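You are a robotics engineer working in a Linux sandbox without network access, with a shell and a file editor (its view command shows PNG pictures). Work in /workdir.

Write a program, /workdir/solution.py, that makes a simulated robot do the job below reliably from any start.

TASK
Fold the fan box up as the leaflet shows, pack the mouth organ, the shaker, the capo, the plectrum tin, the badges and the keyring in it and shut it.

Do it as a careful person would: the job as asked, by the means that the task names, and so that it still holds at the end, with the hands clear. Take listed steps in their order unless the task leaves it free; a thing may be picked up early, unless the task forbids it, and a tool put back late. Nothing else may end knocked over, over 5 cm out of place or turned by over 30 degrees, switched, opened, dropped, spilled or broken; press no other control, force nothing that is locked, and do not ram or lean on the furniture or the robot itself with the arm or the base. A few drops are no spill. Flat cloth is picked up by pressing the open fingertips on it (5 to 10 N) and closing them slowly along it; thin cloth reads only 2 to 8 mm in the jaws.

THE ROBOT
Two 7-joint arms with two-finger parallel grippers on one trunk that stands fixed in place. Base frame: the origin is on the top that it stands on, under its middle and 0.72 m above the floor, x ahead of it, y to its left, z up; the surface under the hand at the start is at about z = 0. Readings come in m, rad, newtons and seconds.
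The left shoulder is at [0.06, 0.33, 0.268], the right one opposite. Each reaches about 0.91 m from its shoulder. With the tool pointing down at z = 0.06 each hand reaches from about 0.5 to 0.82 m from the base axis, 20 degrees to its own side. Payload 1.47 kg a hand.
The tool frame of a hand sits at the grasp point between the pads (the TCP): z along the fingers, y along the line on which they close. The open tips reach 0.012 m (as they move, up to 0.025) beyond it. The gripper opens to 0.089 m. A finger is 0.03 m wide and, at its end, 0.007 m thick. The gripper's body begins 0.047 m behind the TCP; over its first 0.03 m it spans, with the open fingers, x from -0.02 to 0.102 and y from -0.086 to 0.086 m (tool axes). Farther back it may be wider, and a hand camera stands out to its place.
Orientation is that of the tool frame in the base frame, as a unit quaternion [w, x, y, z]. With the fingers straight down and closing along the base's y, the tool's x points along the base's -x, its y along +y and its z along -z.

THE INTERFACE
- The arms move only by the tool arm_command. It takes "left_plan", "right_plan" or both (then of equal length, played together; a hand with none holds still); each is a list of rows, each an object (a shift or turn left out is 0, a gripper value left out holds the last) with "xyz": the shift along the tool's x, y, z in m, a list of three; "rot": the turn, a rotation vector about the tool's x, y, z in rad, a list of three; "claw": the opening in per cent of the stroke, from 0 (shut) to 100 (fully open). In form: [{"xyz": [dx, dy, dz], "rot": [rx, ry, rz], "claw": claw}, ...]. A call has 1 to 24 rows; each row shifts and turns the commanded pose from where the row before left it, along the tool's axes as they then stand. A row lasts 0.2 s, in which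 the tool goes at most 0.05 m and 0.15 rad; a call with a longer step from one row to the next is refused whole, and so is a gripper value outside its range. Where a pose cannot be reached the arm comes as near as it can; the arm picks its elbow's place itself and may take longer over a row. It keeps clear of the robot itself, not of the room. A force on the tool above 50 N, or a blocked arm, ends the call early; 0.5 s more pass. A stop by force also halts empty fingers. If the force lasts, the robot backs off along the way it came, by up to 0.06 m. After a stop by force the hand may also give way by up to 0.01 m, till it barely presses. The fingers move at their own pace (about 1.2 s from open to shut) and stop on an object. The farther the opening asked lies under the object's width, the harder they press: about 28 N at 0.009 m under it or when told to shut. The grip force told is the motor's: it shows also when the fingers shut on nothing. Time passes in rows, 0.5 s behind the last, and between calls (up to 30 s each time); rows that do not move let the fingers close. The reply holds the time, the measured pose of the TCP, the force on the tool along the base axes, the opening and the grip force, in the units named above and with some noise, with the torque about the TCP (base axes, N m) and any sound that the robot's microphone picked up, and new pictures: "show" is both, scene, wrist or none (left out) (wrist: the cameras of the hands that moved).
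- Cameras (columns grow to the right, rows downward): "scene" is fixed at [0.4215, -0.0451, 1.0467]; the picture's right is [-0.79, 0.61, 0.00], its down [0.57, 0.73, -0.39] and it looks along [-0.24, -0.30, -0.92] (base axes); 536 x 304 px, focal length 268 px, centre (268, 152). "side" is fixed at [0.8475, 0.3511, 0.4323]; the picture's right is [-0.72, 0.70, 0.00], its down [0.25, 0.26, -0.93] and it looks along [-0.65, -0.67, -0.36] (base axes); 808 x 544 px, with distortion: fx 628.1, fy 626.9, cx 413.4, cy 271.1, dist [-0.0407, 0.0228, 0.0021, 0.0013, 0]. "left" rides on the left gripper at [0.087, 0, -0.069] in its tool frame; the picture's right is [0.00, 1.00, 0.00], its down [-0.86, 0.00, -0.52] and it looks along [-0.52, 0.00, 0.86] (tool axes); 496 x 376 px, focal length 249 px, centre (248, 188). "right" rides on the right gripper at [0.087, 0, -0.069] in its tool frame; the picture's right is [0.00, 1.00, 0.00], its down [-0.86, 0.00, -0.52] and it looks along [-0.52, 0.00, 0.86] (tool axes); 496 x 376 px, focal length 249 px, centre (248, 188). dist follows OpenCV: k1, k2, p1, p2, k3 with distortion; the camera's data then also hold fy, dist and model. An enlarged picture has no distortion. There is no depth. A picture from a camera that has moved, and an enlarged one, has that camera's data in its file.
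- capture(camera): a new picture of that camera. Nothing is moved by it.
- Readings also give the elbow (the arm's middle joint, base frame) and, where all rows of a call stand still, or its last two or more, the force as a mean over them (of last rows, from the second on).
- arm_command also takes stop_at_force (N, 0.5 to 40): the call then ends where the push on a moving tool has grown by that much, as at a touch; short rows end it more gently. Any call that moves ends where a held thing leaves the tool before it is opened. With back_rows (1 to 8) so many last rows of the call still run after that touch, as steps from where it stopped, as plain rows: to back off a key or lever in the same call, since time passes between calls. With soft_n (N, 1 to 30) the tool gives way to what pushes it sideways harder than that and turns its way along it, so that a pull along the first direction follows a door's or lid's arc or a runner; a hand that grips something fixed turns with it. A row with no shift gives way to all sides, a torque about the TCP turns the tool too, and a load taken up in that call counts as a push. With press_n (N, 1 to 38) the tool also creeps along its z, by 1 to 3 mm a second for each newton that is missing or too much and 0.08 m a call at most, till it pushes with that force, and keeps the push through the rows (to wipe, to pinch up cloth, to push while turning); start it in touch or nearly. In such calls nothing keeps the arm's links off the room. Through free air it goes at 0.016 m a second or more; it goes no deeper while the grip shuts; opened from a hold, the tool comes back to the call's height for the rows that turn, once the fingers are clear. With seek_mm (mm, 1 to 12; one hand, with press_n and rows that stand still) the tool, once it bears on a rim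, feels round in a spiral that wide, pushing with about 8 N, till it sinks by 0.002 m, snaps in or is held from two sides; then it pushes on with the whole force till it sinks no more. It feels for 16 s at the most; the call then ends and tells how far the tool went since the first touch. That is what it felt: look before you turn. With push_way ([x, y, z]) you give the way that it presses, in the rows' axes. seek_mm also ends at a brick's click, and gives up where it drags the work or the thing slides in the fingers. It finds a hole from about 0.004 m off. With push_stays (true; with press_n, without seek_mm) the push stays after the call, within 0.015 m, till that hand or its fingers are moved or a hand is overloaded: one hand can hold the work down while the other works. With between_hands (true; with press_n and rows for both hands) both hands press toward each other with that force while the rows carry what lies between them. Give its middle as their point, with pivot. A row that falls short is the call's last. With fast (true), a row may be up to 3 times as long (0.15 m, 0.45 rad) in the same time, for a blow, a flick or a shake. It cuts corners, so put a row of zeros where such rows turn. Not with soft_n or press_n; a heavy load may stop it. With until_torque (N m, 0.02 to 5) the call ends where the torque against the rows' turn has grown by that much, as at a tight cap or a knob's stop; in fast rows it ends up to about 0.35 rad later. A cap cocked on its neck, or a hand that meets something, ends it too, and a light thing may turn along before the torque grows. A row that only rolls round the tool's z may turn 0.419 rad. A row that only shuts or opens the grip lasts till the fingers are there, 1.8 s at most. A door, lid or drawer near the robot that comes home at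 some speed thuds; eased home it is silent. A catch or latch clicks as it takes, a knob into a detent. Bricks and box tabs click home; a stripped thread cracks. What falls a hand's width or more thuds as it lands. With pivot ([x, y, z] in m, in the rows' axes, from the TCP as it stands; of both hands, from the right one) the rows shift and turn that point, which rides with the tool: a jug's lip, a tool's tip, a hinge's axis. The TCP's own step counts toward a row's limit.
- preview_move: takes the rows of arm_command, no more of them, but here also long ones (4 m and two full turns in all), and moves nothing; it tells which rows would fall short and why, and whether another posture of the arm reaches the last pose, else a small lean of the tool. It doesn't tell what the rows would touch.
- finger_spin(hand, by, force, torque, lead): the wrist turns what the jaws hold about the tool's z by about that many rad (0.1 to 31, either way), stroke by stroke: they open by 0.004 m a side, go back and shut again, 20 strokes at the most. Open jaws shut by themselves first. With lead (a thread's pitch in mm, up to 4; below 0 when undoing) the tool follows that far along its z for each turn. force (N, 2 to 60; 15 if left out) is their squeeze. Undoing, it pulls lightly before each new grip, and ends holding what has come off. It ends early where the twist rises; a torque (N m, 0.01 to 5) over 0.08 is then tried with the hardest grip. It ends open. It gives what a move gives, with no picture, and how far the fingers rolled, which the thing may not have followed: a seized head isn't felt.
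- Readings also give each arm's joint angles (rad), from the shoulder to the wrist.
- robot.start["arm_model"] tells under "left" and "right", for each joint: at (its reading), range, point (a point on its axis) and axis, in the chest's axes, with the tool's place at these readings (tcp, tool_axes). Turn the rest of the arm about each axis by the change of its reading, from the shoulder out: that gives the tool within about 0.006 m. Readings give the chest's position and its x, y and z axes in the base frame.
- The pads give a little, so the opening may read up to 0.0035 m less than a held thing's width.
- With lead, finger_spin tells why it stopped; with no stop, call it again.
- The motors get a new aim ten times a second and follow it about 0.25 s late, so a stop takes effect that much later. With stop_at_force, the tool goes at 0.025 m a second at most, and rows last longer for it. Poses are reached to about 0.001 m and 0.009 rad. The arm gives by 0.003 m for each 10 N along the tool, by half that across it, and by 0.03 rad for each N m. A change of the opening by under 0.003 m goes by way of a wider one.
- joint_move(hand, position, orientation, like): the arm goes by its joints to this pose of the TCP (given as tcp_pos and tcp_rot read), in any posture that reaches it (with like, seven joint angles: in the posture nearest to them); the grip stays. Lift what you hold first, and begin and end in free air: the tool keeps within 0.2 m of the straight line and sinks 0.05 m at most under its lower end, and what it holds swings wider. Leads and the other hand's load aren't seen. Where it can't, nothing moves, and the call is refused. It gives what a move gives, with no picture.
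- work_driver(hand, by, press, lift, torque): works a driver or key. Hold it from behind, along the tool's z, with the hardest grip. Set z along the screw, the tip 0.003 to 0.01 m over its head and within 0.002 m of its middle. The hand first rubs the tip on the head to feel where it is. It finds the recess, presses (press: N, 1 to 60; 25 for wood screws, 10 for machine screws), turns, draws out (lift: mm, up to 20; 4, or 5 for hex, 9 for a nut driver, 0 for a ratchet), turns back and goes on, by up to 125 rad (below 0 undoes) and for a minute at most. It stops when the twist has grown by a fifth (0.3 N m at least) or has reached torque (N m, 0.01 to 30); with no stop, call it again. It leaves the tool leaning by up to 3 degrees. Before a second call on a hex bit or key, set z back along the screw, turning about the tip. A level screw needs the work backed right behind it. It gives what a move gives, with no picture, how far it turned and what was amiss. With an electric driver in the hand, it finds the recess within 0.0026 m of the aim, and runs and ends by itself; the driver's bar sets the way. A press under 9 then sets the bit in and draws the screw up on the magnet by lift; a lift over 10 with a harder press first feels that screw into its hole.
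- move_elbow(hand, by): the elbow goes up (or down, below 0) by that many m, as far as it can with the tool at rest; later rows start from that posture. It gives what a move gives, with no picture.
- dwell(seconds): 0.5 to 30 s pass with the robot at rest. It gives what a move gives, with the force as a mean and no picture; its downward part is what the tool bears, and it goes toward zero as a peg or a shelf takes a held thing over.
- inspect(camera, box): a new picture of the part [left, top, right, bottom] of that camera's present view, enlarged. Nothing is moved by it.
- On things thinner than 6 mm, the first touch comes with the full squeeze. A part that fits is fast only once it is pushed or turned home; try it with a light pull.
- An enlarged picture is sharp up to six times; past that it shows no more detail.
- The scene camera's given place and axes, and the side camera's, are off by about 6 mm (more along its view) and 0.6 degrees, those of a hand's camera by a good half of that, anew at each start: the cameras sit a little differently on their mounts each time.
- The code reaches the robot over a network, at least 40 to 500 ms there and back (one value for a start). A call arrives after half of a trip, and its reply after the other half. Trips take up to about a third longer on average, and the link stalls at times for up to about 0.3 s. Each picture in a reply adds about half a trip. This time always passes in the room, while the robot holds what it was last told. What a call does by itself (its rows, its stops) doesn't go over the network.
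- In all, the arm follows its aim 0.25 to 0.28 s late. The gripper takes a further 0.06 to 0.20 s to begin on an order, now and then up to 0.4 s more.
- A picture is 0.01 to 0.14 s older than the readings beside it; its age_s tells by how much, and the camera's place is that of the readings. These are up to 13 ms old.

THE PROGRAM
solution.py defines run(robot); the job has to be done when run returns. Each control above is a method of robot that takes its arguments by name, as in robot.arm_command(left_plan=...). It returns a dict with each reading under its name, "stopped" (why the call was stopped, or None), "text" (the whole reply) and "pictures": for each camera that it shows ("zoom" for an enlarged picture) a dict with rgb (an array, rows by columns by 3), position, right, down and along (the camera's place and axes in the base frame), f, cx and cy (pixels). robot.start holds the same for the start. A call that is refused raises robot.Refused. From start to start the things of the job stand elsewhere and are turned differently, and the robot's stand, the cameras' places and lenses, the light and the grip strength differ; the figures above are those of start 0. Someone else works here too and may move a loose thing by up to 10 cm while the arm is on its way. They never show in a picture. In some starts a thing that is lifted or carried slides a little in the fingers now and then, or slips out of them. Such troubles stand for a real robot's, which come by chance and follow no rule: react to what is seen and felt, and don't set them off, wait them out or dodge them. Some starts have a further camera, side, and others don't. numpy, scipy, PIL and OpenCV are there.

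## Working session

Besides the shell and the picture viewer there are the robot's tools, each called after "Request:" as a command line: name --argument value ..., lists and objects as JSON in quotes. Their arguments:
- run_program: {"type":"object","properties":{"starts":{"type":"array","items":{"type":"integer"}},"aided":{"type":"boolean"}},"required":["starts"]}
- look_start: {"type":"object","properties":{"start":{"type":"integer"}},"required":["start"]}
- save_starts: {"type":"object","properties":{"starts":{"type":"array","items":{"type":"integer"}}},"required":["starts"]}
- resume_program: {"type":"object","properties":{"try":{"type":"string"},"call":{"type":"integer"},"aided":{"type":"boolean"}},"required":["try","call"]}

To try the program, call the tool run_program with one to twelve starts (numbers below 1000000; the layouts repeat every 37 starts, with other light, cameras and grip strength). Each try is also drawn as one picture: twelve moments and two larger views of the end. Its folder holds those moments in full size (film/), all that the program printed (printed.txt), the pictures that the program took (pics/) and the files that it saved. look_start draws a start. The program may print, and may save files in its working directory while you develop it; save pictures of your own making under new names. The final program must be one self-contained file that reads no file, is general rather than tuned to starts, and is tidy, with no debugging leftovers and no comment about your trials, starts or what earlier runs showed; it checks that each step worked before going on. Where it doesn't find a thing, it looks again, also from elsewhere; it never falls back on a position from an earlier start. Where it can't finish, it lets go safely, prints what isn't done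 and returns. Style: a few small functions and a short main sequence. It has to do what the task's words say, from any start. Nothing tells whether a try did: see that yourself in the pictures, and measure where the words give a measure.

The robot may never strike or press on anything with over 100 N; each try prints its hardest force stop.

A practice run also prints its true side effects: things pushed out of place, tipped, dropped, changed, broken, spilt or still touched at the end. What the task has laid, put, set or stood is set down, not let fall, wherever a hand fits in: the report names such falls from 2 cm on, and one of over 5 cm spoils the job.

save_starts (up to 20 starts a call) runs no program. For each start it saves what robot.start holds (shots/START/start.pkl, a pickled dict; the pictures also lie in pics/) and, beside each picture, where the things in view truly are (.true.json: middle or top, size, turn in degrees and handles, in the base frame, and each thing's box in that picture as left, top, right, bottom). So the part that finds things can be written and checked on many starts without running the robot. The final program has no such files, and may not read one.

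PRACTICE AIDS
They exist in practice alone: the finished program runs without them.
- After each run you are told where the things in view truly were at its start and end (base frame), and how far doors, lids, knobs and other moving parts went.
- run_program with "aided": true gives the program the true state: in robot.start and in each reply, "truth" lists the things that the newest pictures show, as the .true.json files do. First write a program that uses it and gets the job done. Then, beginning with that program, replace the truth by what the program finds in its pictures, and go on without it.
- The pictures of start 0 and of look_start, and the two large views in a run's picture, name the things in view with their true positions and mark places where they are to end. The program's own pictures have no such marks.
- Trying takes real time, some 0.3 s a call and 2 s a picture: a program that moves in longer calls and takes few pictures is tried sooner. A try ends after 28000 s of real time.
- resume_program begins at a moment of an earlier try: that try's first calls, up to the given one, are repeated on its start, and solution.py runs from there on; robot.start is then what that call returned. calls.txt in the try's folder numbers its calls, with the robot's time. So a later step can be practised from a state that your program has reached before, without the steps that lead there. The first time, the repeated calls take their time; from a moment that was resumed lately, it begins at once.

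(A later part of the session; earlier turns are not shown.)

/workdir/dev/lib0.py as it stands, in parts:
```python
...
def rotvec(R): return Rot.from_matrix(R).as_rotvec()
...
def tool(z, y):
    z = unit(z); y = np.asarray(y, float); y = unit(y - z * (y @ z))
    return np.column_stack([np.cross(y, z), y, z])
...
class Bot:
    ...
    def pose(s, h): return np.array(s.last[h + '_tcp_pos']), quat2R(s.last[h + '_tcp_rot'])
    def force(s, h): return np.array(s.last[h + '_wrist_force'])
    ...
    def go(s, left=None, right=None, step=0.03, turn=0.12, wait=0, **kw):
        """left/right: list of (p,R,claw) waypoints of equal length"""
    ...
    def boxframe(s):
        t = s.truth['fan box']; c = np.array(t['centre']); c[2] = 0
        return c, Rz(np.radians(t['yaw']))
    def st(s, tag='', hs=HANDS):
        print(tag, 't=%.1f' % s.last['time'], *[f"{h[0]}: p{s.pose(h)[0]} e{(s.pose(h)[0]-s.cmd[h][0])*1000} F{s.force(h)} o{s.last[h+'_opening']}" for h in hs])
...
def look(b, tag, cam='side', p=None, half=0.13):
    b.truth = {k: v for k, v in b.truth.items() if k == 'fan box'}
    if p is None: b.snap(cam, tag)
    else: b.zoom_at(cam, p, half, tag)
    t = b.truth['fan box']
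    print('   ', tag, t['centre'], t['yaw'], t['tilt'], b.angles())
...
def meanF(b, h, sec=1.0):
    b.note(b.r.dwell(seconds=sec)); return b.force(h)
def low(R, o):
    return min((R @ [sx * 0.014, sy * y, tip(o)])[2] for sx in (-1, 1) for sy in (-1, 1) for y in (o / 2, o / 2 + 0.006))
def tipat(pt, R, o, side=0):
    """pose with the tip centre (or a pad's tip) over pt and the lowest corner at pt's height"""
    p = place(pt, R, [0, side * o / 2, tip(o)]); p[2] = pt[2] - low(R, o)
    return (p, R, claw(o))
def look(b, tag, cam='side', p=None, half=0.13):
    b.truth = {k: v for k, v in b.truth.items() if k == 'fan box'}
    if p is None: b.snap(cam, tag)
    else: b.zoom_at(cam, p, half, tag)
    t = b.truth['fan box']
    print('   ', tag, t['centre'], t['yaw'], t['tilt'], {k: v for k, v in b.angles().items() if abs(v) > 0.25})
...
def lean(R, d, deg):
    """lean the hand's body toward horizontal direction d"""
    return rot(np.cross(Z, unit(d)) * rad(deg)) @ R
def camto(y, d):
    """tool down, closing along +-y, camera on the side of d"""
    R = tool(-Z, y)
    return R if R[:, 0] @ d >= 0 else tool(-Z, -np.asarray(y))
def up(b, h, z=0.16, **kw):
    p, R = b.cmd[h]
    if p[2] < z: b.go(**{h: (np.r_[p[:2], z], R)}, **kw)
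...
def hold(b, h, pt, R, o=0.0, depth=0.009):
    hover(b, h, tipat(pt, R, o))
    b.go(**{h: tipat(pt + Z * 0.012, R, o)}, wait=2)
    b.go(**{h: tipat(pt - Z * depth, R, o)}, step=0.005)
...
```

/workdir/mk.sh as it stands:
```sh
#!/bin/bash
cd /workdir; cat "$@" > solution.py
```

View /workdir/pics/m.png

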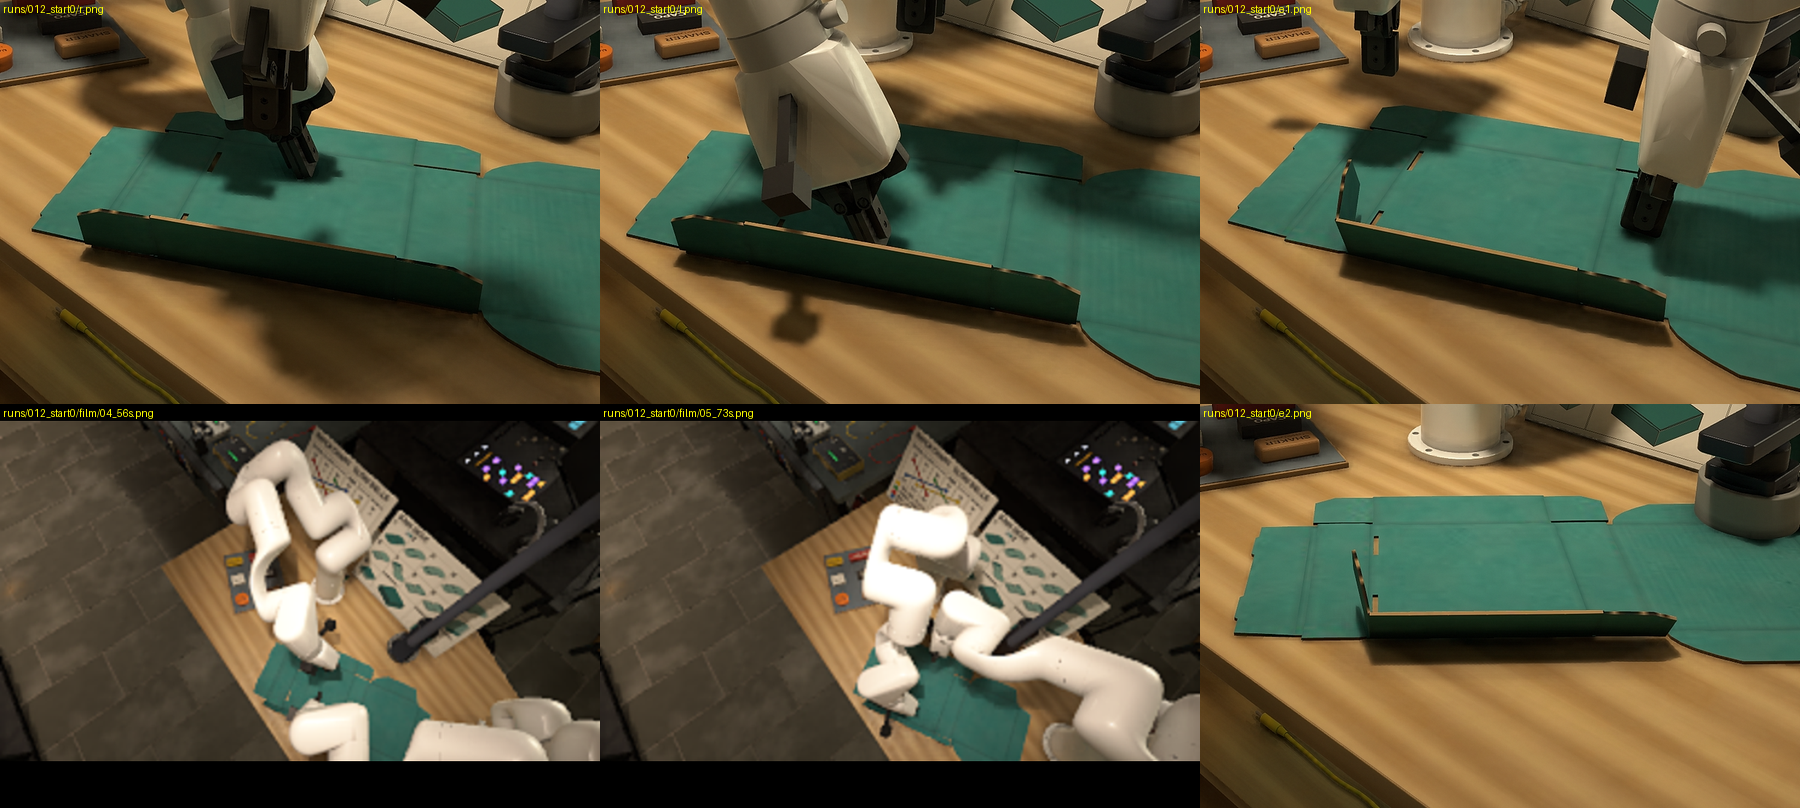

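```bash
cd /workdir
cat > dev/e7.py <<'EOF'
def prev(b, **T):
    plans = {}
    for h, (p, R) in T.items():
        p0, R0 = b.cmd[h]; plans[h + '_plan'] = [{'xyz': (R0.T @ (p - p0)).tolist(), 'rot': rotvec(R0.T @ R).tolist()}]
    r = b.r.preview_move(**plans); return r
def run(robot):
    b = Bot(robot)
    c, B = b.boxframe(); X, Y, _ = B.T
    D = tool(-Z, [0, 1, 0])
    for p in ([0.3, 0, 0.05], [0.08, 0, 0.05], [0.12, 0.3, 0.05], [0.9, 0, 0.05]):
        r = prev(b, left=(np.array(p), D)); print({k: v for k, v in r.items()})
    hold(b, 'right', c - Y * 0.12, lean(camto(X, -Y), -Y, 10), depth=0.006); b.st('hold',['right'])
    R0 = camto(X, Y)
    for name, R, o, d in (('closed', R0, 0, 0.001), ('tiltx', lean(R0, X, 20), 0, 0.002), ('tilty', lean(R0, Y, 20), 0, 0.002), ('open', R0, 0.0888, 0.001)):
        p = c + Y * 0.04
        hold(b, 'left', p, R, o, d); f0 = B.T @ meanF(b, 'left'); z = b.pose('left')[0][2] + low(R, o)
        out = []
        for dy in (0.02, 0.04):
            b.go(left=tipat(p - Z * d + Y * dy, R, o), step=0.002); f = B.T @ b.force('left'); out.append(f)
        print(name, 'z %.4f' % z, f0.round(1), [f.round(1) for f in out])
        up(b, 'left', 0.07)
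    look(b, 'a', 'scene')
    up(b, 'right'); up(b, 'left')
EOF
./mk.sh dev/lib0.py dev/e7.py
```

```text
(no output)
```

Request:
run_program --starts '[11]' --aided true

```text
start 11: the program ran to its end; ended at 72 s after 41 calls; force stops 0; side effects: none; picture: runs/014_start11/film.png
truly, at the start (base frame, m): fan box middle [0.255, 0.014, 0.002], turned 9.0 degrees; mouth organ middle [0.225, -0.502, 0.019], turned -3.0 degrees; fan box inside top [0.254, 0.016, 0.003], turned 9.0 degrees; shaker middle [0.24, -0.343, 0.018], turned -2.0 degrees; capo middle [0.232, -0.422, 0.017], turned -7.0 degrees; plectrum tin middle [0.334, -0.512, 0.016], turned -8.0 degrees; badges middle [0.349, -0.353, 0.017], turned -5.0 degrees; keyring middle [0.342, -0.433, 0.018], turned -1.0 degrees; lead tester power switch middle [-0.075, -0.728, 0.122], turned to -0.0 degrees (shut 0.0, open 50.0); lead tester test button middle [-0.13, -0.8, 0.113], slid to -0.0 (shut 0.0, open 0.002); fan box right front ear middle [0.394, -0.082, 0.002], turned to -0.0 degrees (shut 90.0, open 0.0); fan box right side middle [0.375, 0.034, 0.002], turned to 0.0 degrees (shut 90.0, open 0.0); fan box right back ear middle [0.356, 0.149, 0.002], turned to 0.0 degrees (shut 90.0, open 0.0); fan box front wall middle [0.273, -0.102, 0.002], turned to -0.0 degrees (shut 90.0, open 0.0); fan box wall top middle [0.278, -0.13, 0.002], turned to -0.0 degrees (shut 90.0, open 0.0); fan box inner wall middle [0.283, -0.158, 0.002], turned to 0.0 degrees (shut 90.0, open 0.0)
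truly, at the end (base frame, m): fan box middle [0.256, 0.015, 0.002], turned 9.0 degrees; mouth organ middle [0.225, -0.502, 0.019], turned -3.0 degrees; fan box inside top [0.255, 0.017, 0.003], turned 9.0 degrees; shaker middle [0.24, -0.343, 0.018], turned -2.0 degrees; capo middle [0.232, -0.422, 0.017], turned -7.0 degrees; plectrum tin middle [0.334, -0.512, 0.016], turned -8.0 degrees; badges middle [0.349, -0.353, 0.017], turned -5.0 degrees; keyring middle [0.342, -0.433, 0.018], turned -1.0 degrees; fan box front wall middle [0.274, -0.101, 0.002], turned to -0.0 degrees (shut 90.0, open 0.0); fan box wall top middle [0.279, -0.129, 0.002], turned to 1.3 degrees (shut 90.0, open 0.0); fan box back wall middle [0.237, 0.131, 0.002], turned to -0.0 degrees (shut 90.0, open 0.0); fan box inner wall middle [0.284, -0.157, 0.002], turned to -0.0 degrees (shut 90.0, open 0.0); fan box left front ear middle [0.154, -0.121, 0.002], turned to -0.0 degrees (shut 90.0, open 0.0); fan box right front ear middle [0.395, -0.081, 0.002], turned to 0.0 degrees (shut 90.0, open 0.0); fan box left back ear middle [0.116, 0.111, 0.002], turned to 0.1 degrees (shut 90.0, open 0.0); fan box right back ear middle [0.357, 0.15, 0.002], turned to 0.1 degrees (shut 90.0, open 0.0)
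truly, parts that move: lead tester power switch turns from 0 (shut) to 50 (open) degrees: -0 at the start, -0 to -0 on the way, -0 at the end; lead tester test button slides from 0 (shut) to 2 (open) mm: -0 at the start, -0 to -0 on the way, -0 at the end; fan box right front ear turns from 90 (shut) to 0 (open) degrees: -0 at the start, -0 to -0 on the way, 0 at the end; fan box right side turns from 90 (shut) to 0 (open) degrees: 0 at the start, 0 to 0.1 on the way, 0.1 at the end; fan box right back ear turns from 90 (shut) to 0 (open) degrees: 0 at the start, 0 to 0.1 on the way, 0.1 at the end; fan box front wall turns from 90 (shut) to 0 (open) degrees: -0 at the start, -0.2 to -0 on the way, -0 at the end; fan box wall top turns from 90 (shut) to 0 (open) degrees: -0 at the start, -0 to 1.3 on the way, 1.3 at the end; fan box inner wall turns from 90 (shut) to 0 (open) degrees: 0 at the start, 0 to 0 on the way, -0 at the end
, 'size': [0.06, 0.035, 0.016], 'yaw': -8.0, 'tilt': 0, 'foot_top_z': [0.008, 0.024]}, {'name': 'badges', 'centre': [0.349, -0.353, 0.017], 'size': [0.048, 0.048, 0.018], 'yaw': -5.0, 'tilt': 0, 'foot_top_z': [0.008, 0.026]}, {'name': 'keyring', 'centre': [0.342, -0.433, 0.018], 'size': [0.046, 0.038, 0.019], 'yaw': -1.0, 'tilt': 0, 'foot_top_z': [0.008, 0.027]}, {'name': 'lead tester power switch', 'centre': [-0.075, -0.728, 0.122], 'handles': [[-0.078, -0.728, 0.127]], 'moves': 'turns', 'axis': [0.0, 1.0, 0.0], 'pivot': [-0.07, -0.728, 0.11], 'now': -0.0, 'shut_open': [0.0, 50.0]}, {'name': 'lead tester test button', 'centre': [-0.13, -0.8, 0.113], 'handles': [[-0.13, -0.8, 0.115]], 'moves': 'slides', 'axis': [0.0, 0.0, -1.0], 'now': -0.0, 'shut_open': [0.0, 0.002]}, {'name': 'fan box right front ear', 'centre': [0.394, -0.082, 0.002], 'handles':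 [[0.393, -0.105, 0.002]], 'moves': 'turns', 'axis': [-0.99, -0.16, 0.0], 'pivot': [0.39, -0.053, 0.002], 'now': -0.0, 'shut_open': [90.0, 0.0]}, {'name': 'fan box right side', 'centre': [0.375, 0.034, 0.002], 'moves': 'turns', 'axis': [0.16, -0.99, 0.0], 'pivot': [0.35, 0.03, 0.002], 'now': 0.0, 'shut_open': [90.0, 0.0]}, {'name': 'fan box right back ear', 'centre': [0.356, 0.149, 0.002], 'handles': [[0.349, 0.17, 0.002]], 'moves': 'turns', 'axis': [0.99, 0.16, 0.0], 'pivot': [0.362, 0.121, 0.002], 'now': 0.0, 'shut_open': [90.0, 0.0]}, {'name': 'fan box front wall', 'centre': [0.273, -0.102, 0.002], 'moves': 'turns', 'axis': [-0.99, -0.16, 0.0], 'pivot': [0.269, -0.076, 0.002], 'now': -0.0, 'shut_open': [90.0, 0.0]}, {'name': 'fan box wall top', 'centre': [0.278, -0.13, 0.002], 'moves': 'turns', 'axis': [-0.99, -0.16, 0.0], 'pivot': [0.277, -0.126, 0.002], 'now': -0.0, 'shut_open': [90.0, 0.0]}, {'name': 'fan box inner wall', 'centre': [0.283, -0.158, 0.002], 'handles': [[0.285, -0.175, 0.002]], 'moves': 'turns', 'axis': [-0.99, -0.16, 0.0], 'pivot': [0.278, -0.133, 0.002], 'now': 0.0, 'shut_open': [90.0, 0.0]}], 'pictures': {}}
hold t=7.7 r: p[ 0.2746 -0.1087  0.0288] e[0.1618 0.0278 8.2228] F[-10.1  -4.6  32. ] o0.0
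closed z 0.0026 [-1.4  3.7 10.1] [array([ 0.4, -2.2,  5.8]), array([ 0. , -3.7,  6.6])]
tiltx z 0.0011 [-2.5  3.4  9.7] [array([-0.4, -4.5,  5.7]), array([-0.4, -3.7,  6.7])]
tilty z 0.0024 [-2.7  8.5 29.7] [array([-0.1, -5.5, 10.5]), array([-0.4, -6.5, 10.7])]
open z 0.0026 [-1.4  2.7  7.9] [array([-0.2, -3. ,  5.5]), array([ 0.1, -4.6,  4.5])]
    a [0.256, 0.015, 0.002] 9.0 0 {'wall top': 1.3}
```

```bash
cd /workdir; head -4 runs/014_start11/printed.txt | sed "s/'truth'.*//" | cut -c1-700; cat runs/014_start11/calls.txt | head -12 | tr '\n' ';'
```

```text
{'stopped': None, 'text': 'every row is in reach', 'every row is in reach': '', 
{'stopped': None, 'text': "left hand would fall short: row 1 (row 1: the arm would meet the robot's body; short by 0.041 m and 0.0 rad; no clear posture reaches the last pose from here; it does with the tool turned by [-0.524, 0.0, 0.0] rad about the base axes)", 'left hand would fall short': "row 1 (row 1: the arm would meet the robot's body; short by 0.041 m and 0.0 rad; no clear posture reaches the last pose from here; it does with the tool turned by [-0.524, 0.0, 0.0] rad about the base axes)", 
{'stopped': None, 'text': 'left hand would fall short: row 1 (row 1: joint 2, 4 at its end (1 is at the shoulder); short by 0.091 m and 0.0 rad; no clear posture reaches the last pose from here)', 'left hand would fall short': 'row 1 (row 1: joint 2, 4 at its end (1 is at the shoulder); short by 0.091 m and 0.0 rad; no clear posture reaches the last pose from here)', 
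{'stopped': None, 'text': 'left hand would fall short: row 1 (row 1: the arm is stretched; short by 0.255 m and 0.0 rad; no clear posture reaches the last pose from here)', 'left hand would fall short': 'row 1 (row 1: the arm is stretched; short by 0.255 m and 0.0 rad; no clear posture reaches the last pose from here)', 
1 0.2 s preview_move;2 0.3 s preview_move;3 0.5 s preview_move;4 0.7 s preview_move;5 4.1 s joint_move;6 6.2 s arm_command;7 7.7 s arm_command;8 14.2 s joint_move;9 16.3 s arm_command;10 17.6 s arm_command;11 19.3 s dwell;12 21.9 s arm_command;
```

```bash
cd /workdir
cat > dev/core.py <<'EOF'
import numpy as np
import cv2
from scipy.spatial.transform import Rotation
from scipy.optimize import least_squares
from collections import namedtuple

HANDS = ('left', 'right')
X, Y, Z = np.eye(3)
OPEN = 0.0888
Pose = namedtuple('Pose', 'p R o')


class Trouble(Exception):
    """A step that could not be done."""


# ---------------------------------------------------------------- geometry

def unit(v):
    return np.asarray(v, float) / np.linalg.norm(v)


def turn(axis, degrees):
    return Rotation.from_rotvec(unit(axis) * np.radians(degrees)).as_matrix()


def rotvec(R):
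    return Rotation.from_matrix(R).as_rotvec()


def sin(degrees):
    return np.sin(np.radians(degrees))


def cos(degrees):
    return np.cos(np.radians(degrees))


def down(camera_side, lean_to=X, lean=0):
    """Fingers down, the hand camera on the given side, the hand leaning toward lean_to."""
    R = np.column_stack([unit(camera_side), np.cross(-Z, unit(camera_side)), -Z])
    return turn(np.cross(Z, lean_to), lean) @ R


def tip(o):
    """How far the fingertips reach beyond the TCP at opening o."""
    return np.sqrt(0.055 ** 2 - (o / 2 - 0.009) ** 2) - 0.02974


def tips_at(point, R, o=0.0, pad=None):
    """The pose with the lowest fingertip corner at the point's height. The middle between the
    tips lies over the point or, with pad, the gripping edge of the finger on that side."""
    side = 0 if pad is None else np.sign(R[:, 1] @ pad)
    p = point - R @ [0, side * o / 2, tip(o)]
    p[2] = point[2] - (R[2, 2] * tip(o) - abs(R[2, 0]) * 0.014 - abs(R[2, 1]) * (o / 2 + 0.006))
    return Pose(p, R, o)


class Frame:
    """A place and a turn on the desk."""

    def __init__(self, x, y, yaw):
        self.c, self.yaw, self.R = np.array([x, y, 0.0]), yaw, turn(Z, yaw)

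    def point(self, p):
        return np.asarray(p) @ self.R.T + self.c

    def local(self, p):
        return (np.asarray(p) - self.c) @ self.R

    def pose(self, pose):
        return Pose(self.point(pose.p), self.R @ pose.R, pose.o)

    def __repr__(self):
        return '(%.4f, %.4f, %.1f deg)' % (self.c[0], self.c[1], self.yaw)


# ---------------------------------------------------------------- arm model

class ArmModel:
    """Kinematics of one arm and balls that enclose it, for many postures at once."""

    def __init__(self, start, hand):
        model, chest = start['arm_model'][hand], np.array(start['chest position'])
        self.q0, (self.low, self.high) = np.array(model['at']), np.array(model['range']).T
        self.points, self.axes = np.array(model['point']) + chest, np.array([unit(a) for a in model['axis']])
        self.tcp, self.R0 = np.array(model['tcp']) + chest, np.array(model['tool_axes']).T
        self.cross = np.array([np.cross(a, np.eye(3)).T for a in self.axes])
        self.foot = self.points[0] * [1, 1, 0]

    def forward(self, q):
        R, t = np.tile(np.eye(3), (len(q), 1, 1)), np.zeros((len(q), 3))
        points, axes = [], []
        for point, axis, K, a in zip(self.points, self.axes, self.cross, (q - self.q0).T[:, :, None, None]):
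            points.append(R @ point + t)
            axes.append(R @ axis)
            R = R @ (np.eye(3) + np.sin(a) * K + (1 - np.cos(a)) * (K @ K))
            t = points[-1] - R @ point
        return R @ self.tcp + t, R @ self.R0, np.stack(points, 1), np.stack(axes, 1)

    def natural(self, p, R):
        """Elbow-up postures near the given poses, from which to solve."""
        wrist = p - 0.2 * R[:, :, 2] - self.foot
        q = np.tile([0, 0.2, 0, 2.0, 0, 0.9, 0], (len(p), 1))
        q[:, 0] = np.sign(self.axes[0, 2]) * np.arctan2(wrist[:, 1], wrist[:, 0])
        _, now, _, axes = self.forward(q)
        d = now.transpose(0, 2, 1) @ R
        q[:, 6] = np.arctan2(d[:, 1, 0] - d[:, 0, 1], d[:, 0, 0] + d[:, 1, 1]) * np.sign(axes[0, 6] @ now[0, :, 2])
        return np.clip(q, self.low, self.high)

    def solve(self, p, R, q, rounds):
        """Postures for the poses, and how much room each has to its limits (below 0: not reached)."""
        for _ in range(rounds):
            x, now, points, axes = self.forward(q)
            error = np.hstack([p - x, 0.3 * rotvec(R @ now.transpose(0, 2, 1))])
            size = np.linalg.norm(error, axis=1, keepdims=True)
            J = np.concatenate([np.cross(axes, x[:, None] - points), 0.3 * axes], 2)
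            JJ = J.transpose(0, 2, 1) @ J
            step = J @ np.linalg.solve(JJ + 1e-4 * np.eye(6), (error * np.minimum(1, 0.15 / (size + 1e-9)))[..., None])
            q = np.clip(q + step[..., 0], self.low, self.high)
        to_limit = np.minimum(q - self.low, self.high - q).min(1)
        room = np.minimum(0.2 * (to_limit - 0.04), np.sqrt(np.linalg.eigvalsh(JJ)[:, 0].clip(0)) - 0.025)
        return q, np.where(size[:, 0] < 0.001, room, -0.02 - size[:, 0])

    def balls(self, q, o):
        """Centres and radii; the first HAND_BALLS belong to the hand."""
        x, R, points, _ = self.forward(q)
        local = np.tile(HAND[:, :3], (len(q), 1, 1))
        local[:, :4, 1] += np.outer(o, [0.5, -0.5, 0.37, -0.37])
        shoulder, elbow, wrist = points[:, 1], points[:, 3], points[:, 5]
        arm = [wrist + (elbow - wrist) * t for t in (0, 0.25, 0.5, 0.75, 1)]
        arm += [elbow + (shoulder - elbow) * t for t in (0.33, 0.67)]
        centres = np.concatenate([x[:, None] + local @ R.transpose(0, 2, 1), np.stack(arm, 1)], 1)
        return centres, np.r_[HAND[:, 3], 0.07, 0.065, 0.06, 0.07, 0.085, 0.08, 0.08]

    def column(self):
        return np.array([[*self.foot[:2], z, r] for z, r in ((0.02, 0.062), (0.08, 0.052), (0.14, 0.052), (0.2, 0.06), (0.27, 0.085))])


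HAND = np.array([[0, 0.005, 0, 0.018], [0, -0.005, 0, 0.018], [0, 0.03, -0.05, 0.025], [0, -0.03, -0.05, 0.025],
                 [0, 0.022, -0.08, 0.035], [0, -0.022, -0.08, 0.035], [0.087, 0, -0.069, 0.026], [-0.045, 0, -0.1, 0.026],
                 [0, 0, -0.125, 0.048], [0, 0, -0.17, 0.047], [0, 0, -0.215, 0.048], [0, 0, -0.26, 0.052]])
MAST = np.array([[0, 0, 0.03, 0.06], [0, 0, 0.08, 0.055], [0.05, 0, 0.11, 0.035]]
                + [[0.03 - 0.2 * (z - 0.12), 0, z, 0.028] for z in np.arange(0.15, 0.8, 0.04)])


def gap(centres, radii, others, other_radii):
    """The least distance between two sets of balls, over their last axis."""
    d = np.linalg.norm(centres[..., :, None, :] - others[..., None, :, :], axis=-1)
    return (d - radii[:, None] - other_radii).min((-1, -2))


Plan = namedtuple('Plan', 'hand index q room')


class Planner:
    """Chooses among ways of doing a move the one that leaves the arms most room."""
    ENOUGH = 0.035

    def __init__(self, start):
        self.arms = {hand: ArmModel(start, hand) for hand in HANDS}
        self.things = np.zeros((0, 4))

    def rate(self, hand, paths):
        """For equally long lists of poses: first postures, room, and the balls along each."""
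        arm, other = self.arms[hand], self.arms[other_hand(hand)]
        fixed, own = np.vstack([MAST, other.column(), self.things]), arm.column()
        q, first, room, swept = None, None, np.inf, []
        for poses in zip(*paths):
            p, R, o = (np.array(v) for v in zip(*poses))
            q, free = arm.solve(p, R, arm.natural(p, R), 14) if q is None else arm.solve(p, R, q, 6)
            first = q if first is None else first
            centres, radii = arm.balls(q, o)
            n = len(HAND) + 1
            room = np.minimum(np.minimum(room, free), np.minimum(gap(centres, radii, fixed[:, :3], fixed[:, 3]),
                                                                 gap(centres[:, :n], radii[:n], own[:, :3], own[:, 3]) - 0.01))
            swept.append(centres)
        return first, room, np.concatenate(swept, 1), np.tile(radii, len(swept))

    def alone(self, paths, costs=0.0, hands=HANDS):
        best = []
        for hand in hands:
            q, room, _, _ = self.rate(hand, paths)
            score = np.minimum(room, self.ENOUGH) + 0.02 * room - costs
            best.append((score.max(), Plan(hand, score.argmax(), q[score.argmax()], room[score.argmax()])))
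        return max(best, key=lambda b: b[0])[1]

    def together(self, work, hold, costs=0.0):
        """The best working path for one hand with a holding path for the other; costs[work, hold]."""
        best, costs = [], costs + np.zeros((len(work), len(hold)))
        for hand in HANDS:
            qw, room_w, balls_w, radii_w = self.rate(hand, work)
            qh, room_h, balls_h, radii_h = self.rate(other_hand(hand), hold)
            room = np.minimum.outer(room_w, room_h)
            for i in np.flatnonzero(room_w > -0.02):
                j = (room_h > -0.02) & np.isfinite(costs[i])
                room[i, j] = np.minimum(room[i, j], gap(balls_h[j], radii_h, balls_w[i], radii_w))
            score = np.minimum(room, self.ENOUGH) + 0.02 * room - costs
            i, j = np.unravel_index(score.argmax(), score.shape)
            best.append((score[i, j], Plan(hand, i, qw[i], room[i, j]), Plan(other_hand(hand), j, qh[j], room[i, j])))
        return max(best, key=lambda b: b[0])[1:]


def other_hand(hand):
    return HANDS[hand == 'left']


# ---------------------------------------------------------------- moving

class Arms:
    """Moves the hands through poses in the base frame and keeps the newest readings."""
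    TRAVEL = 0.19

    def __init__(self, robot):
        self.robot, self.reading, self.planner = robot, robot.start, Planner(robot.start)
        self.aim = {hand: self.pose(hand) for hand in HANDS}
        self.parked = set()

    def call(self, control, **arguments):
        reply = getattr(self.robot, control)(**arguments)
        if 'left_tcp_pos' in reply:
            self.reading = reply
        return reply

    def pose(self, hand):
        w, x, y, z = self.reading[hand + '_tcp_rot']
        return Pose(np.array(self.reading[hand + '_tcp_pos']), Rotation.from_quat([x, y, z, w]).as_matrix(),
                    self.reading[hand + '_opening'])

    def force(self, hand, seconds=0):
        if seconds:
            self.call('dwell', seconds=seconds)
        return np.array(self.reading[hand + '_wrist_force'])

    def rows(self, hand, poses, step, rest):
        rows, ends, now = [], [], self.aim[hand]
        for pose in poses:
            w = rotvec(now.R.T @ pose.R)
            n = max(1, int(np.ceil(max(np.linalg.norm(pose.p - now.p) / step, np.linalg.norm(w) / 0.13) - 1e-6)))
            part, shift = Rotation.from_rotvec(w / n).as_matrix(), (pose.p - now.p) / n
            for _ in range(n):
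                rows.append({'xyz': (now.R.T @ shift).tolist(), 'rot': (w / n).tolist()})
                if pose.o is not None and pose.o != now.o:
                    rows[-1]['claw'] = float(np.clip(100 * pose.o / OPEN, 0, 100))
                now = Pose(now.p + shift, now.R @ part, now.o if pose.o is None else pose.o)
                ends.append(now)
        return rows + [{'xyz': [0, 0, 0]}] * rest, ends + [now] * rest

    def move(self, hand, poses, step=0.03, rest=0, **options):
        """Goes through the poses; returns why it stopped early, if it did."""
        poses = [poses] if isinstance(poses, Pose) else list(poses)
        rows, ends = self.rows(hand, poses, step, rest)
        for k in range(0, len(rows), 24):
            reply = self.call('arm_command', **{hand + '_plan': rows[k:k + 24]}, **options)
            self.aim[hand] = ends[:k + 24][-1]
            short = np.linalg.norm(self.pose(hand).p - self.aim[hand].p) > 0.022
            if reply['stopped'] or short:
                self.aim[hand] = self.pose(hand)._replace(o=None)
                log('  stop', hand, reply['stopped'] or [l for l in reply['text'].split('\n') if 'short' in l])
                return reply['stopped'] or 'fell short'
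        self.parked.discard(hand)

    def go(self, hand, poses, **options):
        """A move that has to reach its end."""
        poses = [poses] if isinstance(poses, Pose) else list(poses)
        why = self.move(hand, poses, **options)
        if why and 'left the tool' in why and len(poses) == 1:
            why = self.move(hand, poses, **options)
        if why:
            raise Trouble('the %s hand was stopped (%s)' % (hand, why))

    def shift(self, hand, by, **options):
        self.go(hand, self.aim[hand]._replace(p=self.aim[hand].p + by), **options)

    def grip(self, hand, o):
        self.call('arm_command', **{hand + '_plan': [{'claw': float(np.clip(100 * o / OPEN, 0, 100))}]})
        self.aim[hand] = self.aim[hand]._replace(o=o)
        return self.reading[hand + '_opening']

    def rise(self, hand, z=TRAVEL):
        if self.aim[hand].p[2] < z - 0.002:
            self.shift(hand, Z * (z - self.aim[hand].p[2]), step=0.04)

    def swing(self, hand, pose, like):
        """By the joints, through free air."""
        x, y, z, w = Rotation.from_matrix(pose.R).as_quat().tolist()
        reply = self.call('joint_move', hand=hand, position=pose.p.tolist(), orientation=[w, x, y, z], like=like.tolist())
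        self.parked.discard(hand)
        self.aim[hand] = pose._replace(o=self.aim[hand].o)
        if reply['stopped']:
            self.aim[hand] = self.pose(hand)._replace(o=None)
            raise Trouble('the %s hand was stopped (%s)' % (hand, reply['stopped']))

    def over(self, plan, pose, z=TRAVEL):
        """Brings the hand above the pose, in the planned posture and with the pose's opening."""
        above = pose._replace(p=np.r_[pose.p[:2], max(z, pose.p[2])])
        q, _ = self.planner.arms[plan.hand].solve(above.p[None], above.R[None], plan.q[None], 8)
        self.rise(plan.hand, z)
        self.swing(plan.hand, above, q[0])
        if pose.o is not None and pose.o != self.aim[plan.hand].o:
            self.grip(plan.hand, pose.o)

    def park(self, hand):
        if hand not in self.parked:
            side = 1 if hand == 'left' else -1
            arm, p = self.planner.arms[hand], np.array([[0.25, side * 0.58, 0.32]])
            q = np.array([self.reading[hand + '_joint angles']])
            R = down(turn(Z, side * 53) @ X)[None]
            like, _ = arm.solve(p, R, arm.natural(p, R), 14)
            like[0, 6] = q[0, 6]
            self.rise(hand)
            self.swing(hand, Pose(p[0], arm.forward(like)[1][0], None), like[0])
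            self.parked.add(hand)

    def press(self, hand, pose, newtons):
        """Sets the fingertips down at the pose and leaves them pressing."""
        self.go(hand, pose._replace(p=pose.p + 0.008 * Z))
        self.go(hand, pose._replace(p=pose.p + 0.001 * Z), step=0.003)
        self.call('arm_command', **{hand + '_plan': [{'xyz': [0, 0, 0]}] * 8}, press_n=newtons, push_stays=True,
                  push_way=(pose.R.T @ -Z).tolist())
        self.aim[hand] = self.pose(hand)._replace(o=pose.o)
        return self.force(hand)[2]
EOF
cat > dev/aid.py <<'EOF'
from PIL import Image
np.set_printoptions(suppress=True, precision=4, linewidth=200)
_LOG = []
def log(*a):
    s = ' '.join(str(x) for x in a); print(s)
TRUTH = {}
def note(reply):
    for t in reply.get('truth', []) or []: TRUTH[t['name']] = t
    return reply
def true_box():
    t = TRUTH['fan box']; return Frame(t['centre'][0], t['centre'][1], t['yaw'])
def true_frame(arms):
    """truth frame with the yaw refined from the pivots"""
    TRUTH.clear(); note(arms.call('capture', camera='scene'))
    f = true_box(); loc = {'right side': (0.0965, 0), 'left side': (-0.0965, 0), 'front wall': (0, -0.0915), 'back wall': (0, 0.0915)}
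    return f
def angles():
    return {k[8:]: t['now'] for k, t in TRUTH.items() if k.startswith('fan box ') and abs(t.get('now', 0)) > 0.4}
def peek(arms, tag, p=None, half=0.22, cam='side'):
    TRUTH.clear(); c = SIDE.get(cam)
    if p is None or c is None:
        r = note(arms.call('capture', camera=cam)); pic = r['pictures'][cam]
    else:
        d = np.array(p) - c['position']; z = d @ c['along']
        u, v = c['cx'] + c['f'] * (d @ c['right']) / z, c['cy'] + c['f'] * (d @ c['down']) / z
        r = c['f'] * half / z; H, W = c['rgb'].shape[:2]
        r = note(arms.call('inspect', camera=cam, box=[int(max(0, u - r)), int(max(0, v - r * H / W)), int(min(W, u + r)), int(min(H, v + r * H / W))])); pic = r['pictures']['zoom']
    Image.fromarray(pic['rgb']).save('%04d_%s.png' % (arms.reading['time'], tag))
    t = TRUTH.get('fan box', {})
    log('  ', tag, t.get('centre'), t.get('yaw'), t.get('tilt'), angles())
SIDE = {}
def begin(robot):
    arms = Arms(robot); note(robot.start)
    for cam in ('side', 'scene'):
        try: SIDE[cam] = robot.start['pictures'].get(cam) or note(arms.call('capture', camera=cam))['pictures'][cam]
        except robot.Refused: pass
    return arms
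def state(arms, hand, tag, f=None):
    e = (arms.pose(hand).p - arms.aim[hand].p) * 1000; F = arms.force(hand)
    if f is not None: e, F = e @ f.R, F @ f.R
    log('  ', tag, hand[0], 't%.0f' % arms.reading['time'], 'e', e.round(1), 'F', F.round(1), 'o', arms.reading[hand + '_opening'])
EOF
cat > dev/e8.py <<'EOF'
def run(robot):
    arms = begin(robot); f = true_box()
    for h in HANDS: arms.park(h)
    pose = f.pose(tips_at(np.array([0, 0, 0.003]), down(-Y, -Y, 20)))
    plan = arms.planner.alone([[pose]], hands=['right']); log(plan)
    arms.over(plan, pose)
    log(arms.press('right', pose, 25)); log(arms.reading['text'])
    state(arms, 'right', 'pressed'); log(arms.pose('right').p - pose.p)
    arms.force('right', 2); state(arms, 'right', 'later')
    arms.move('left', arms.aim['left']._replace(p=arms.aim['left'].p + 0.02 * Z)); state(arms, 'right', 'other moved')
    arms.move('right', arms.aim['right']._replace(p=arms.aim['right'].p + 0.05 * Z)); state(arms, 'right', 'up')
    log(arms.reading['text'][-300:])
EOF
./mk.sh dev/core.py dev/aid.py dev/e8.py
```

```text
(no output)
```

Request:
run_program --starts '[11]' --aided true

```text
start 11: the program ran to its end; ended at 21 s after 10 calls; force stops 0; side effects: none; picture: runs/015_start11/film.png
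truly, at the start (base frame, m): fan box middle [0.255, 0.014, 0.002], turned 9.0 degrees; mouth organ middle [0.225, -0.502, 0.019], turned -3.0 degrees; fan box inside top [0.254, 0.016, 0.003], turned 9.0 degrees; shaker middle [0.24, -0.343, 0.018], turned -2.0 degrees; capo middle [0.232, -0.422, 0.017], turned -7.0 degrees; plectrum tin middle [0.334, -0.512, 0.016], turned -8.0 degrees; badges middle [0.349, -0.353, 0.017], turned -5.0 degrees; keyring middle [0.342, -0.433, 0.018], turned -1.0 degrees; lead tester power switch middle [-0.075, -0.728, 0.122], turned to -0.0 degrees (shut 0.0, open 50.0); lead tester test button middle [-0.13, -0.8, 0.113], slid to -0.0 (shut 0.0, open 0.002); fan box right front ear middle [0.394, -0.082, 0.002], turned to -0.0 degrees (shut 90.0, open 0.0); fan box right side middle [0.375, 0.034, 0.002], turned to 0.0 degrees (shut 90.0, open 0.0); fan box right back ear middle [0.356, 0.149, 0.002], turned to 0.0 degrees (shut 90.0, open 0.0); fan box front wall middle [0.273, -0.102, 0.002], turned to -0.0 degrees (shut 90.0, open 0.0); fan box wall top middle [0.278, -0.13, 0.002], turned to -0.0 degrees (shut 90.0, open 0.0); fan box inner wall middle [0.283, -0.158, 0.002], turned to 0.0 degrees (shut 90.0, open 0.0)
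truly, at the end (base frame, m): fan box middle [0.255, 0.015, 0.002], turned 9.0 degrees; mouth organ middle [0.225, -0.502, 0.019], turned -3.0 degrees; fan box inside top [0.255, 0.017, 0.003], turned 9.0 degrees; shaker middle [0.24, -0.343, 0.018], turned -2.0 degrees; capo middle [0.232, -0.422, 0.017], turned -7.0 degrees; plectrum tin middle [0.334, -0.512, 0.016], turned -8.0 degrees; badges middle [0.349, -0.353, 0.017], turned -5.0 degrees; keyring middle [0.342, -0.433, 0.018], turned -1.0 degrees; fan box front wall middle [0.274, -0.101, 0.002], turned to 0.0 degrees (shut 90.0, open 0.0); fan box left side middle [0.135, -0.005, 0.002], turned to 0.0 degrees (shut 90.0, open 0.0); fan box right side middle [0.376, 0.034, 0.002], turned to 0.0 degrees (shut 90.0, open 0.0); fan box back wall middle [0.236, 0.131, 0.002], turned to -0.0 degrees (shut 90.0, open 0.0); fan box wall top middle [0.278, -0.129, 0.002], turned to -0.0 degrees (shut 90.0, open 0.0); fan box left front ear middle [0.153, -0.12, 0.002], turned to 0.0 degrees (shut 90.0, open 0.0); fan box right front ear middle [0.394, -0.082, 0.002], turned to 0.0 degrees (shut 90.0, open 0.0); fan box inner wall middle [0.283, -0.157, 0.002], turned to -0.0 degrees (shut 90.0, open 0.0)
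truly, parts that move: lead tester power switch turns from 0 (shut) to 50 (open) degrees: -0 at the start, -0 to -0 on the way, -0 at the end; lead tester test button slides from 0 (shut) to 2 (open) mm: -0 at the start, -0 to -0 on the way, -0 at the end; fan box right front ear turns from 90 (shut) to 0 (open) degrees: -0 at the start, -0 to -0 on the way, 0 at the end; fan box right side turns from 90 (shut) to 0 (open) degrees: 0 at the start, 0 to 0 on the way, 0 at the end; fan box right back ear turns from 90 (shut) to 0 (open) degrees: 0 at the start, 0 to 0 on the way, 0 at the end; fan box front wall turns from 90 (shut) to 0 (open) degrees: -0 at the start, -0 to -0 on the way, 0 at the end; fan box wall top turns from 90 (shut) to 0 (open) degrees: -0 at the start, -0 to -0 on the way, -0 at the end; fan box inner wall turns from 90 (shut) to 0 (open) degrees: 0 at the start, 0 to 0 on the way, -0 at the end
Plan(hand='right', index=np.int64(0), q=array([0.9564, 0.1022, 0.123 , 2.6536, 1.0853, 0.2222, 1.4436]), room=np.float64(0.01901313259338719))
26.3
time: 15.7
left_tcp_pos: [0.2512, 0.5795, 0.3199]
left_tcp_rot: [0.0, 0.745, -0.667, 0.0]
left_wrist_force: [-0.1, -0.4, -0.4]
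left_mean force: [-0.02, 0.01, 0.08]
left_ft_torque: [0.03, -0.01, 0.02]
left_opening: 0.0888
left_finger_force: 0.1
left_joint angles: [-0.859, -0.564, -0.044, 2.292, -0.024, 1.415, -2.354]
left_elbow: [-0.0166, 0.2458, 0.5435]
right_tcp_pos: [0.2571, 0.0067, 0.0304]
right_tcp_rot: [-0.113, 0.749, -0.639, -0.131]
right_wrist_force: [-6.0, -6.0, 26.3]
right_mean force: [-4.56, -5.95, 23.46]
right_still pressing with: 25
right_ft_torque: [-0.35, 0.1, 0.01]
right_opening: 0.0
right_finger_force: 21.7
right_joint angles: [1.443, 0.119, -0.36, 2.637, 1.159, 0.267, 1.395]
right_elbow: [0.0889, -0.2524, 0.5537]
right joints allow a turn about the tool's z of: [1.745, -4.363]
chest position: [0.0, 0.0002, 0.2679]
chest axes: [[1.0, 0.0, 0.0002], [0.0, 1.0, 0.0], [-0.0002, 0.0, 1.0]]
   pressed r t16 e [0. 0. 0.] F [-6.  -6.  26.3] o 0.0
[ 0.0008  0.001  -0.0004]
   later r t18 e [0. 0. 0.] F [-4.3 -5.4 25.6] o 0.0
   other moved r t20 e [0.  0.1 0. ] F [-4.5 -6.1 24.9] o 0.0
   up r t21 e [-0.6 -1.  -7.9] F [ 0.8 -0.1  1. ] o 0.0
right_finger_force: 17.9
right_joint angles: [1.428, -0.066, -0.4, 2.705, 0.714, 0.298, 1.772]
right_elbow: [0.0836, -0.3015, 0.5619]
right joints allow a turn about the tool's z of: [1.222, -6.109]
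chest position: [0.0, 0.0002, 0.2679]
chest axes: [[1.0, 0.0, 0.0], [0.0, 1.0, 0.0], [0.0, 0.0, 1.0]]
```

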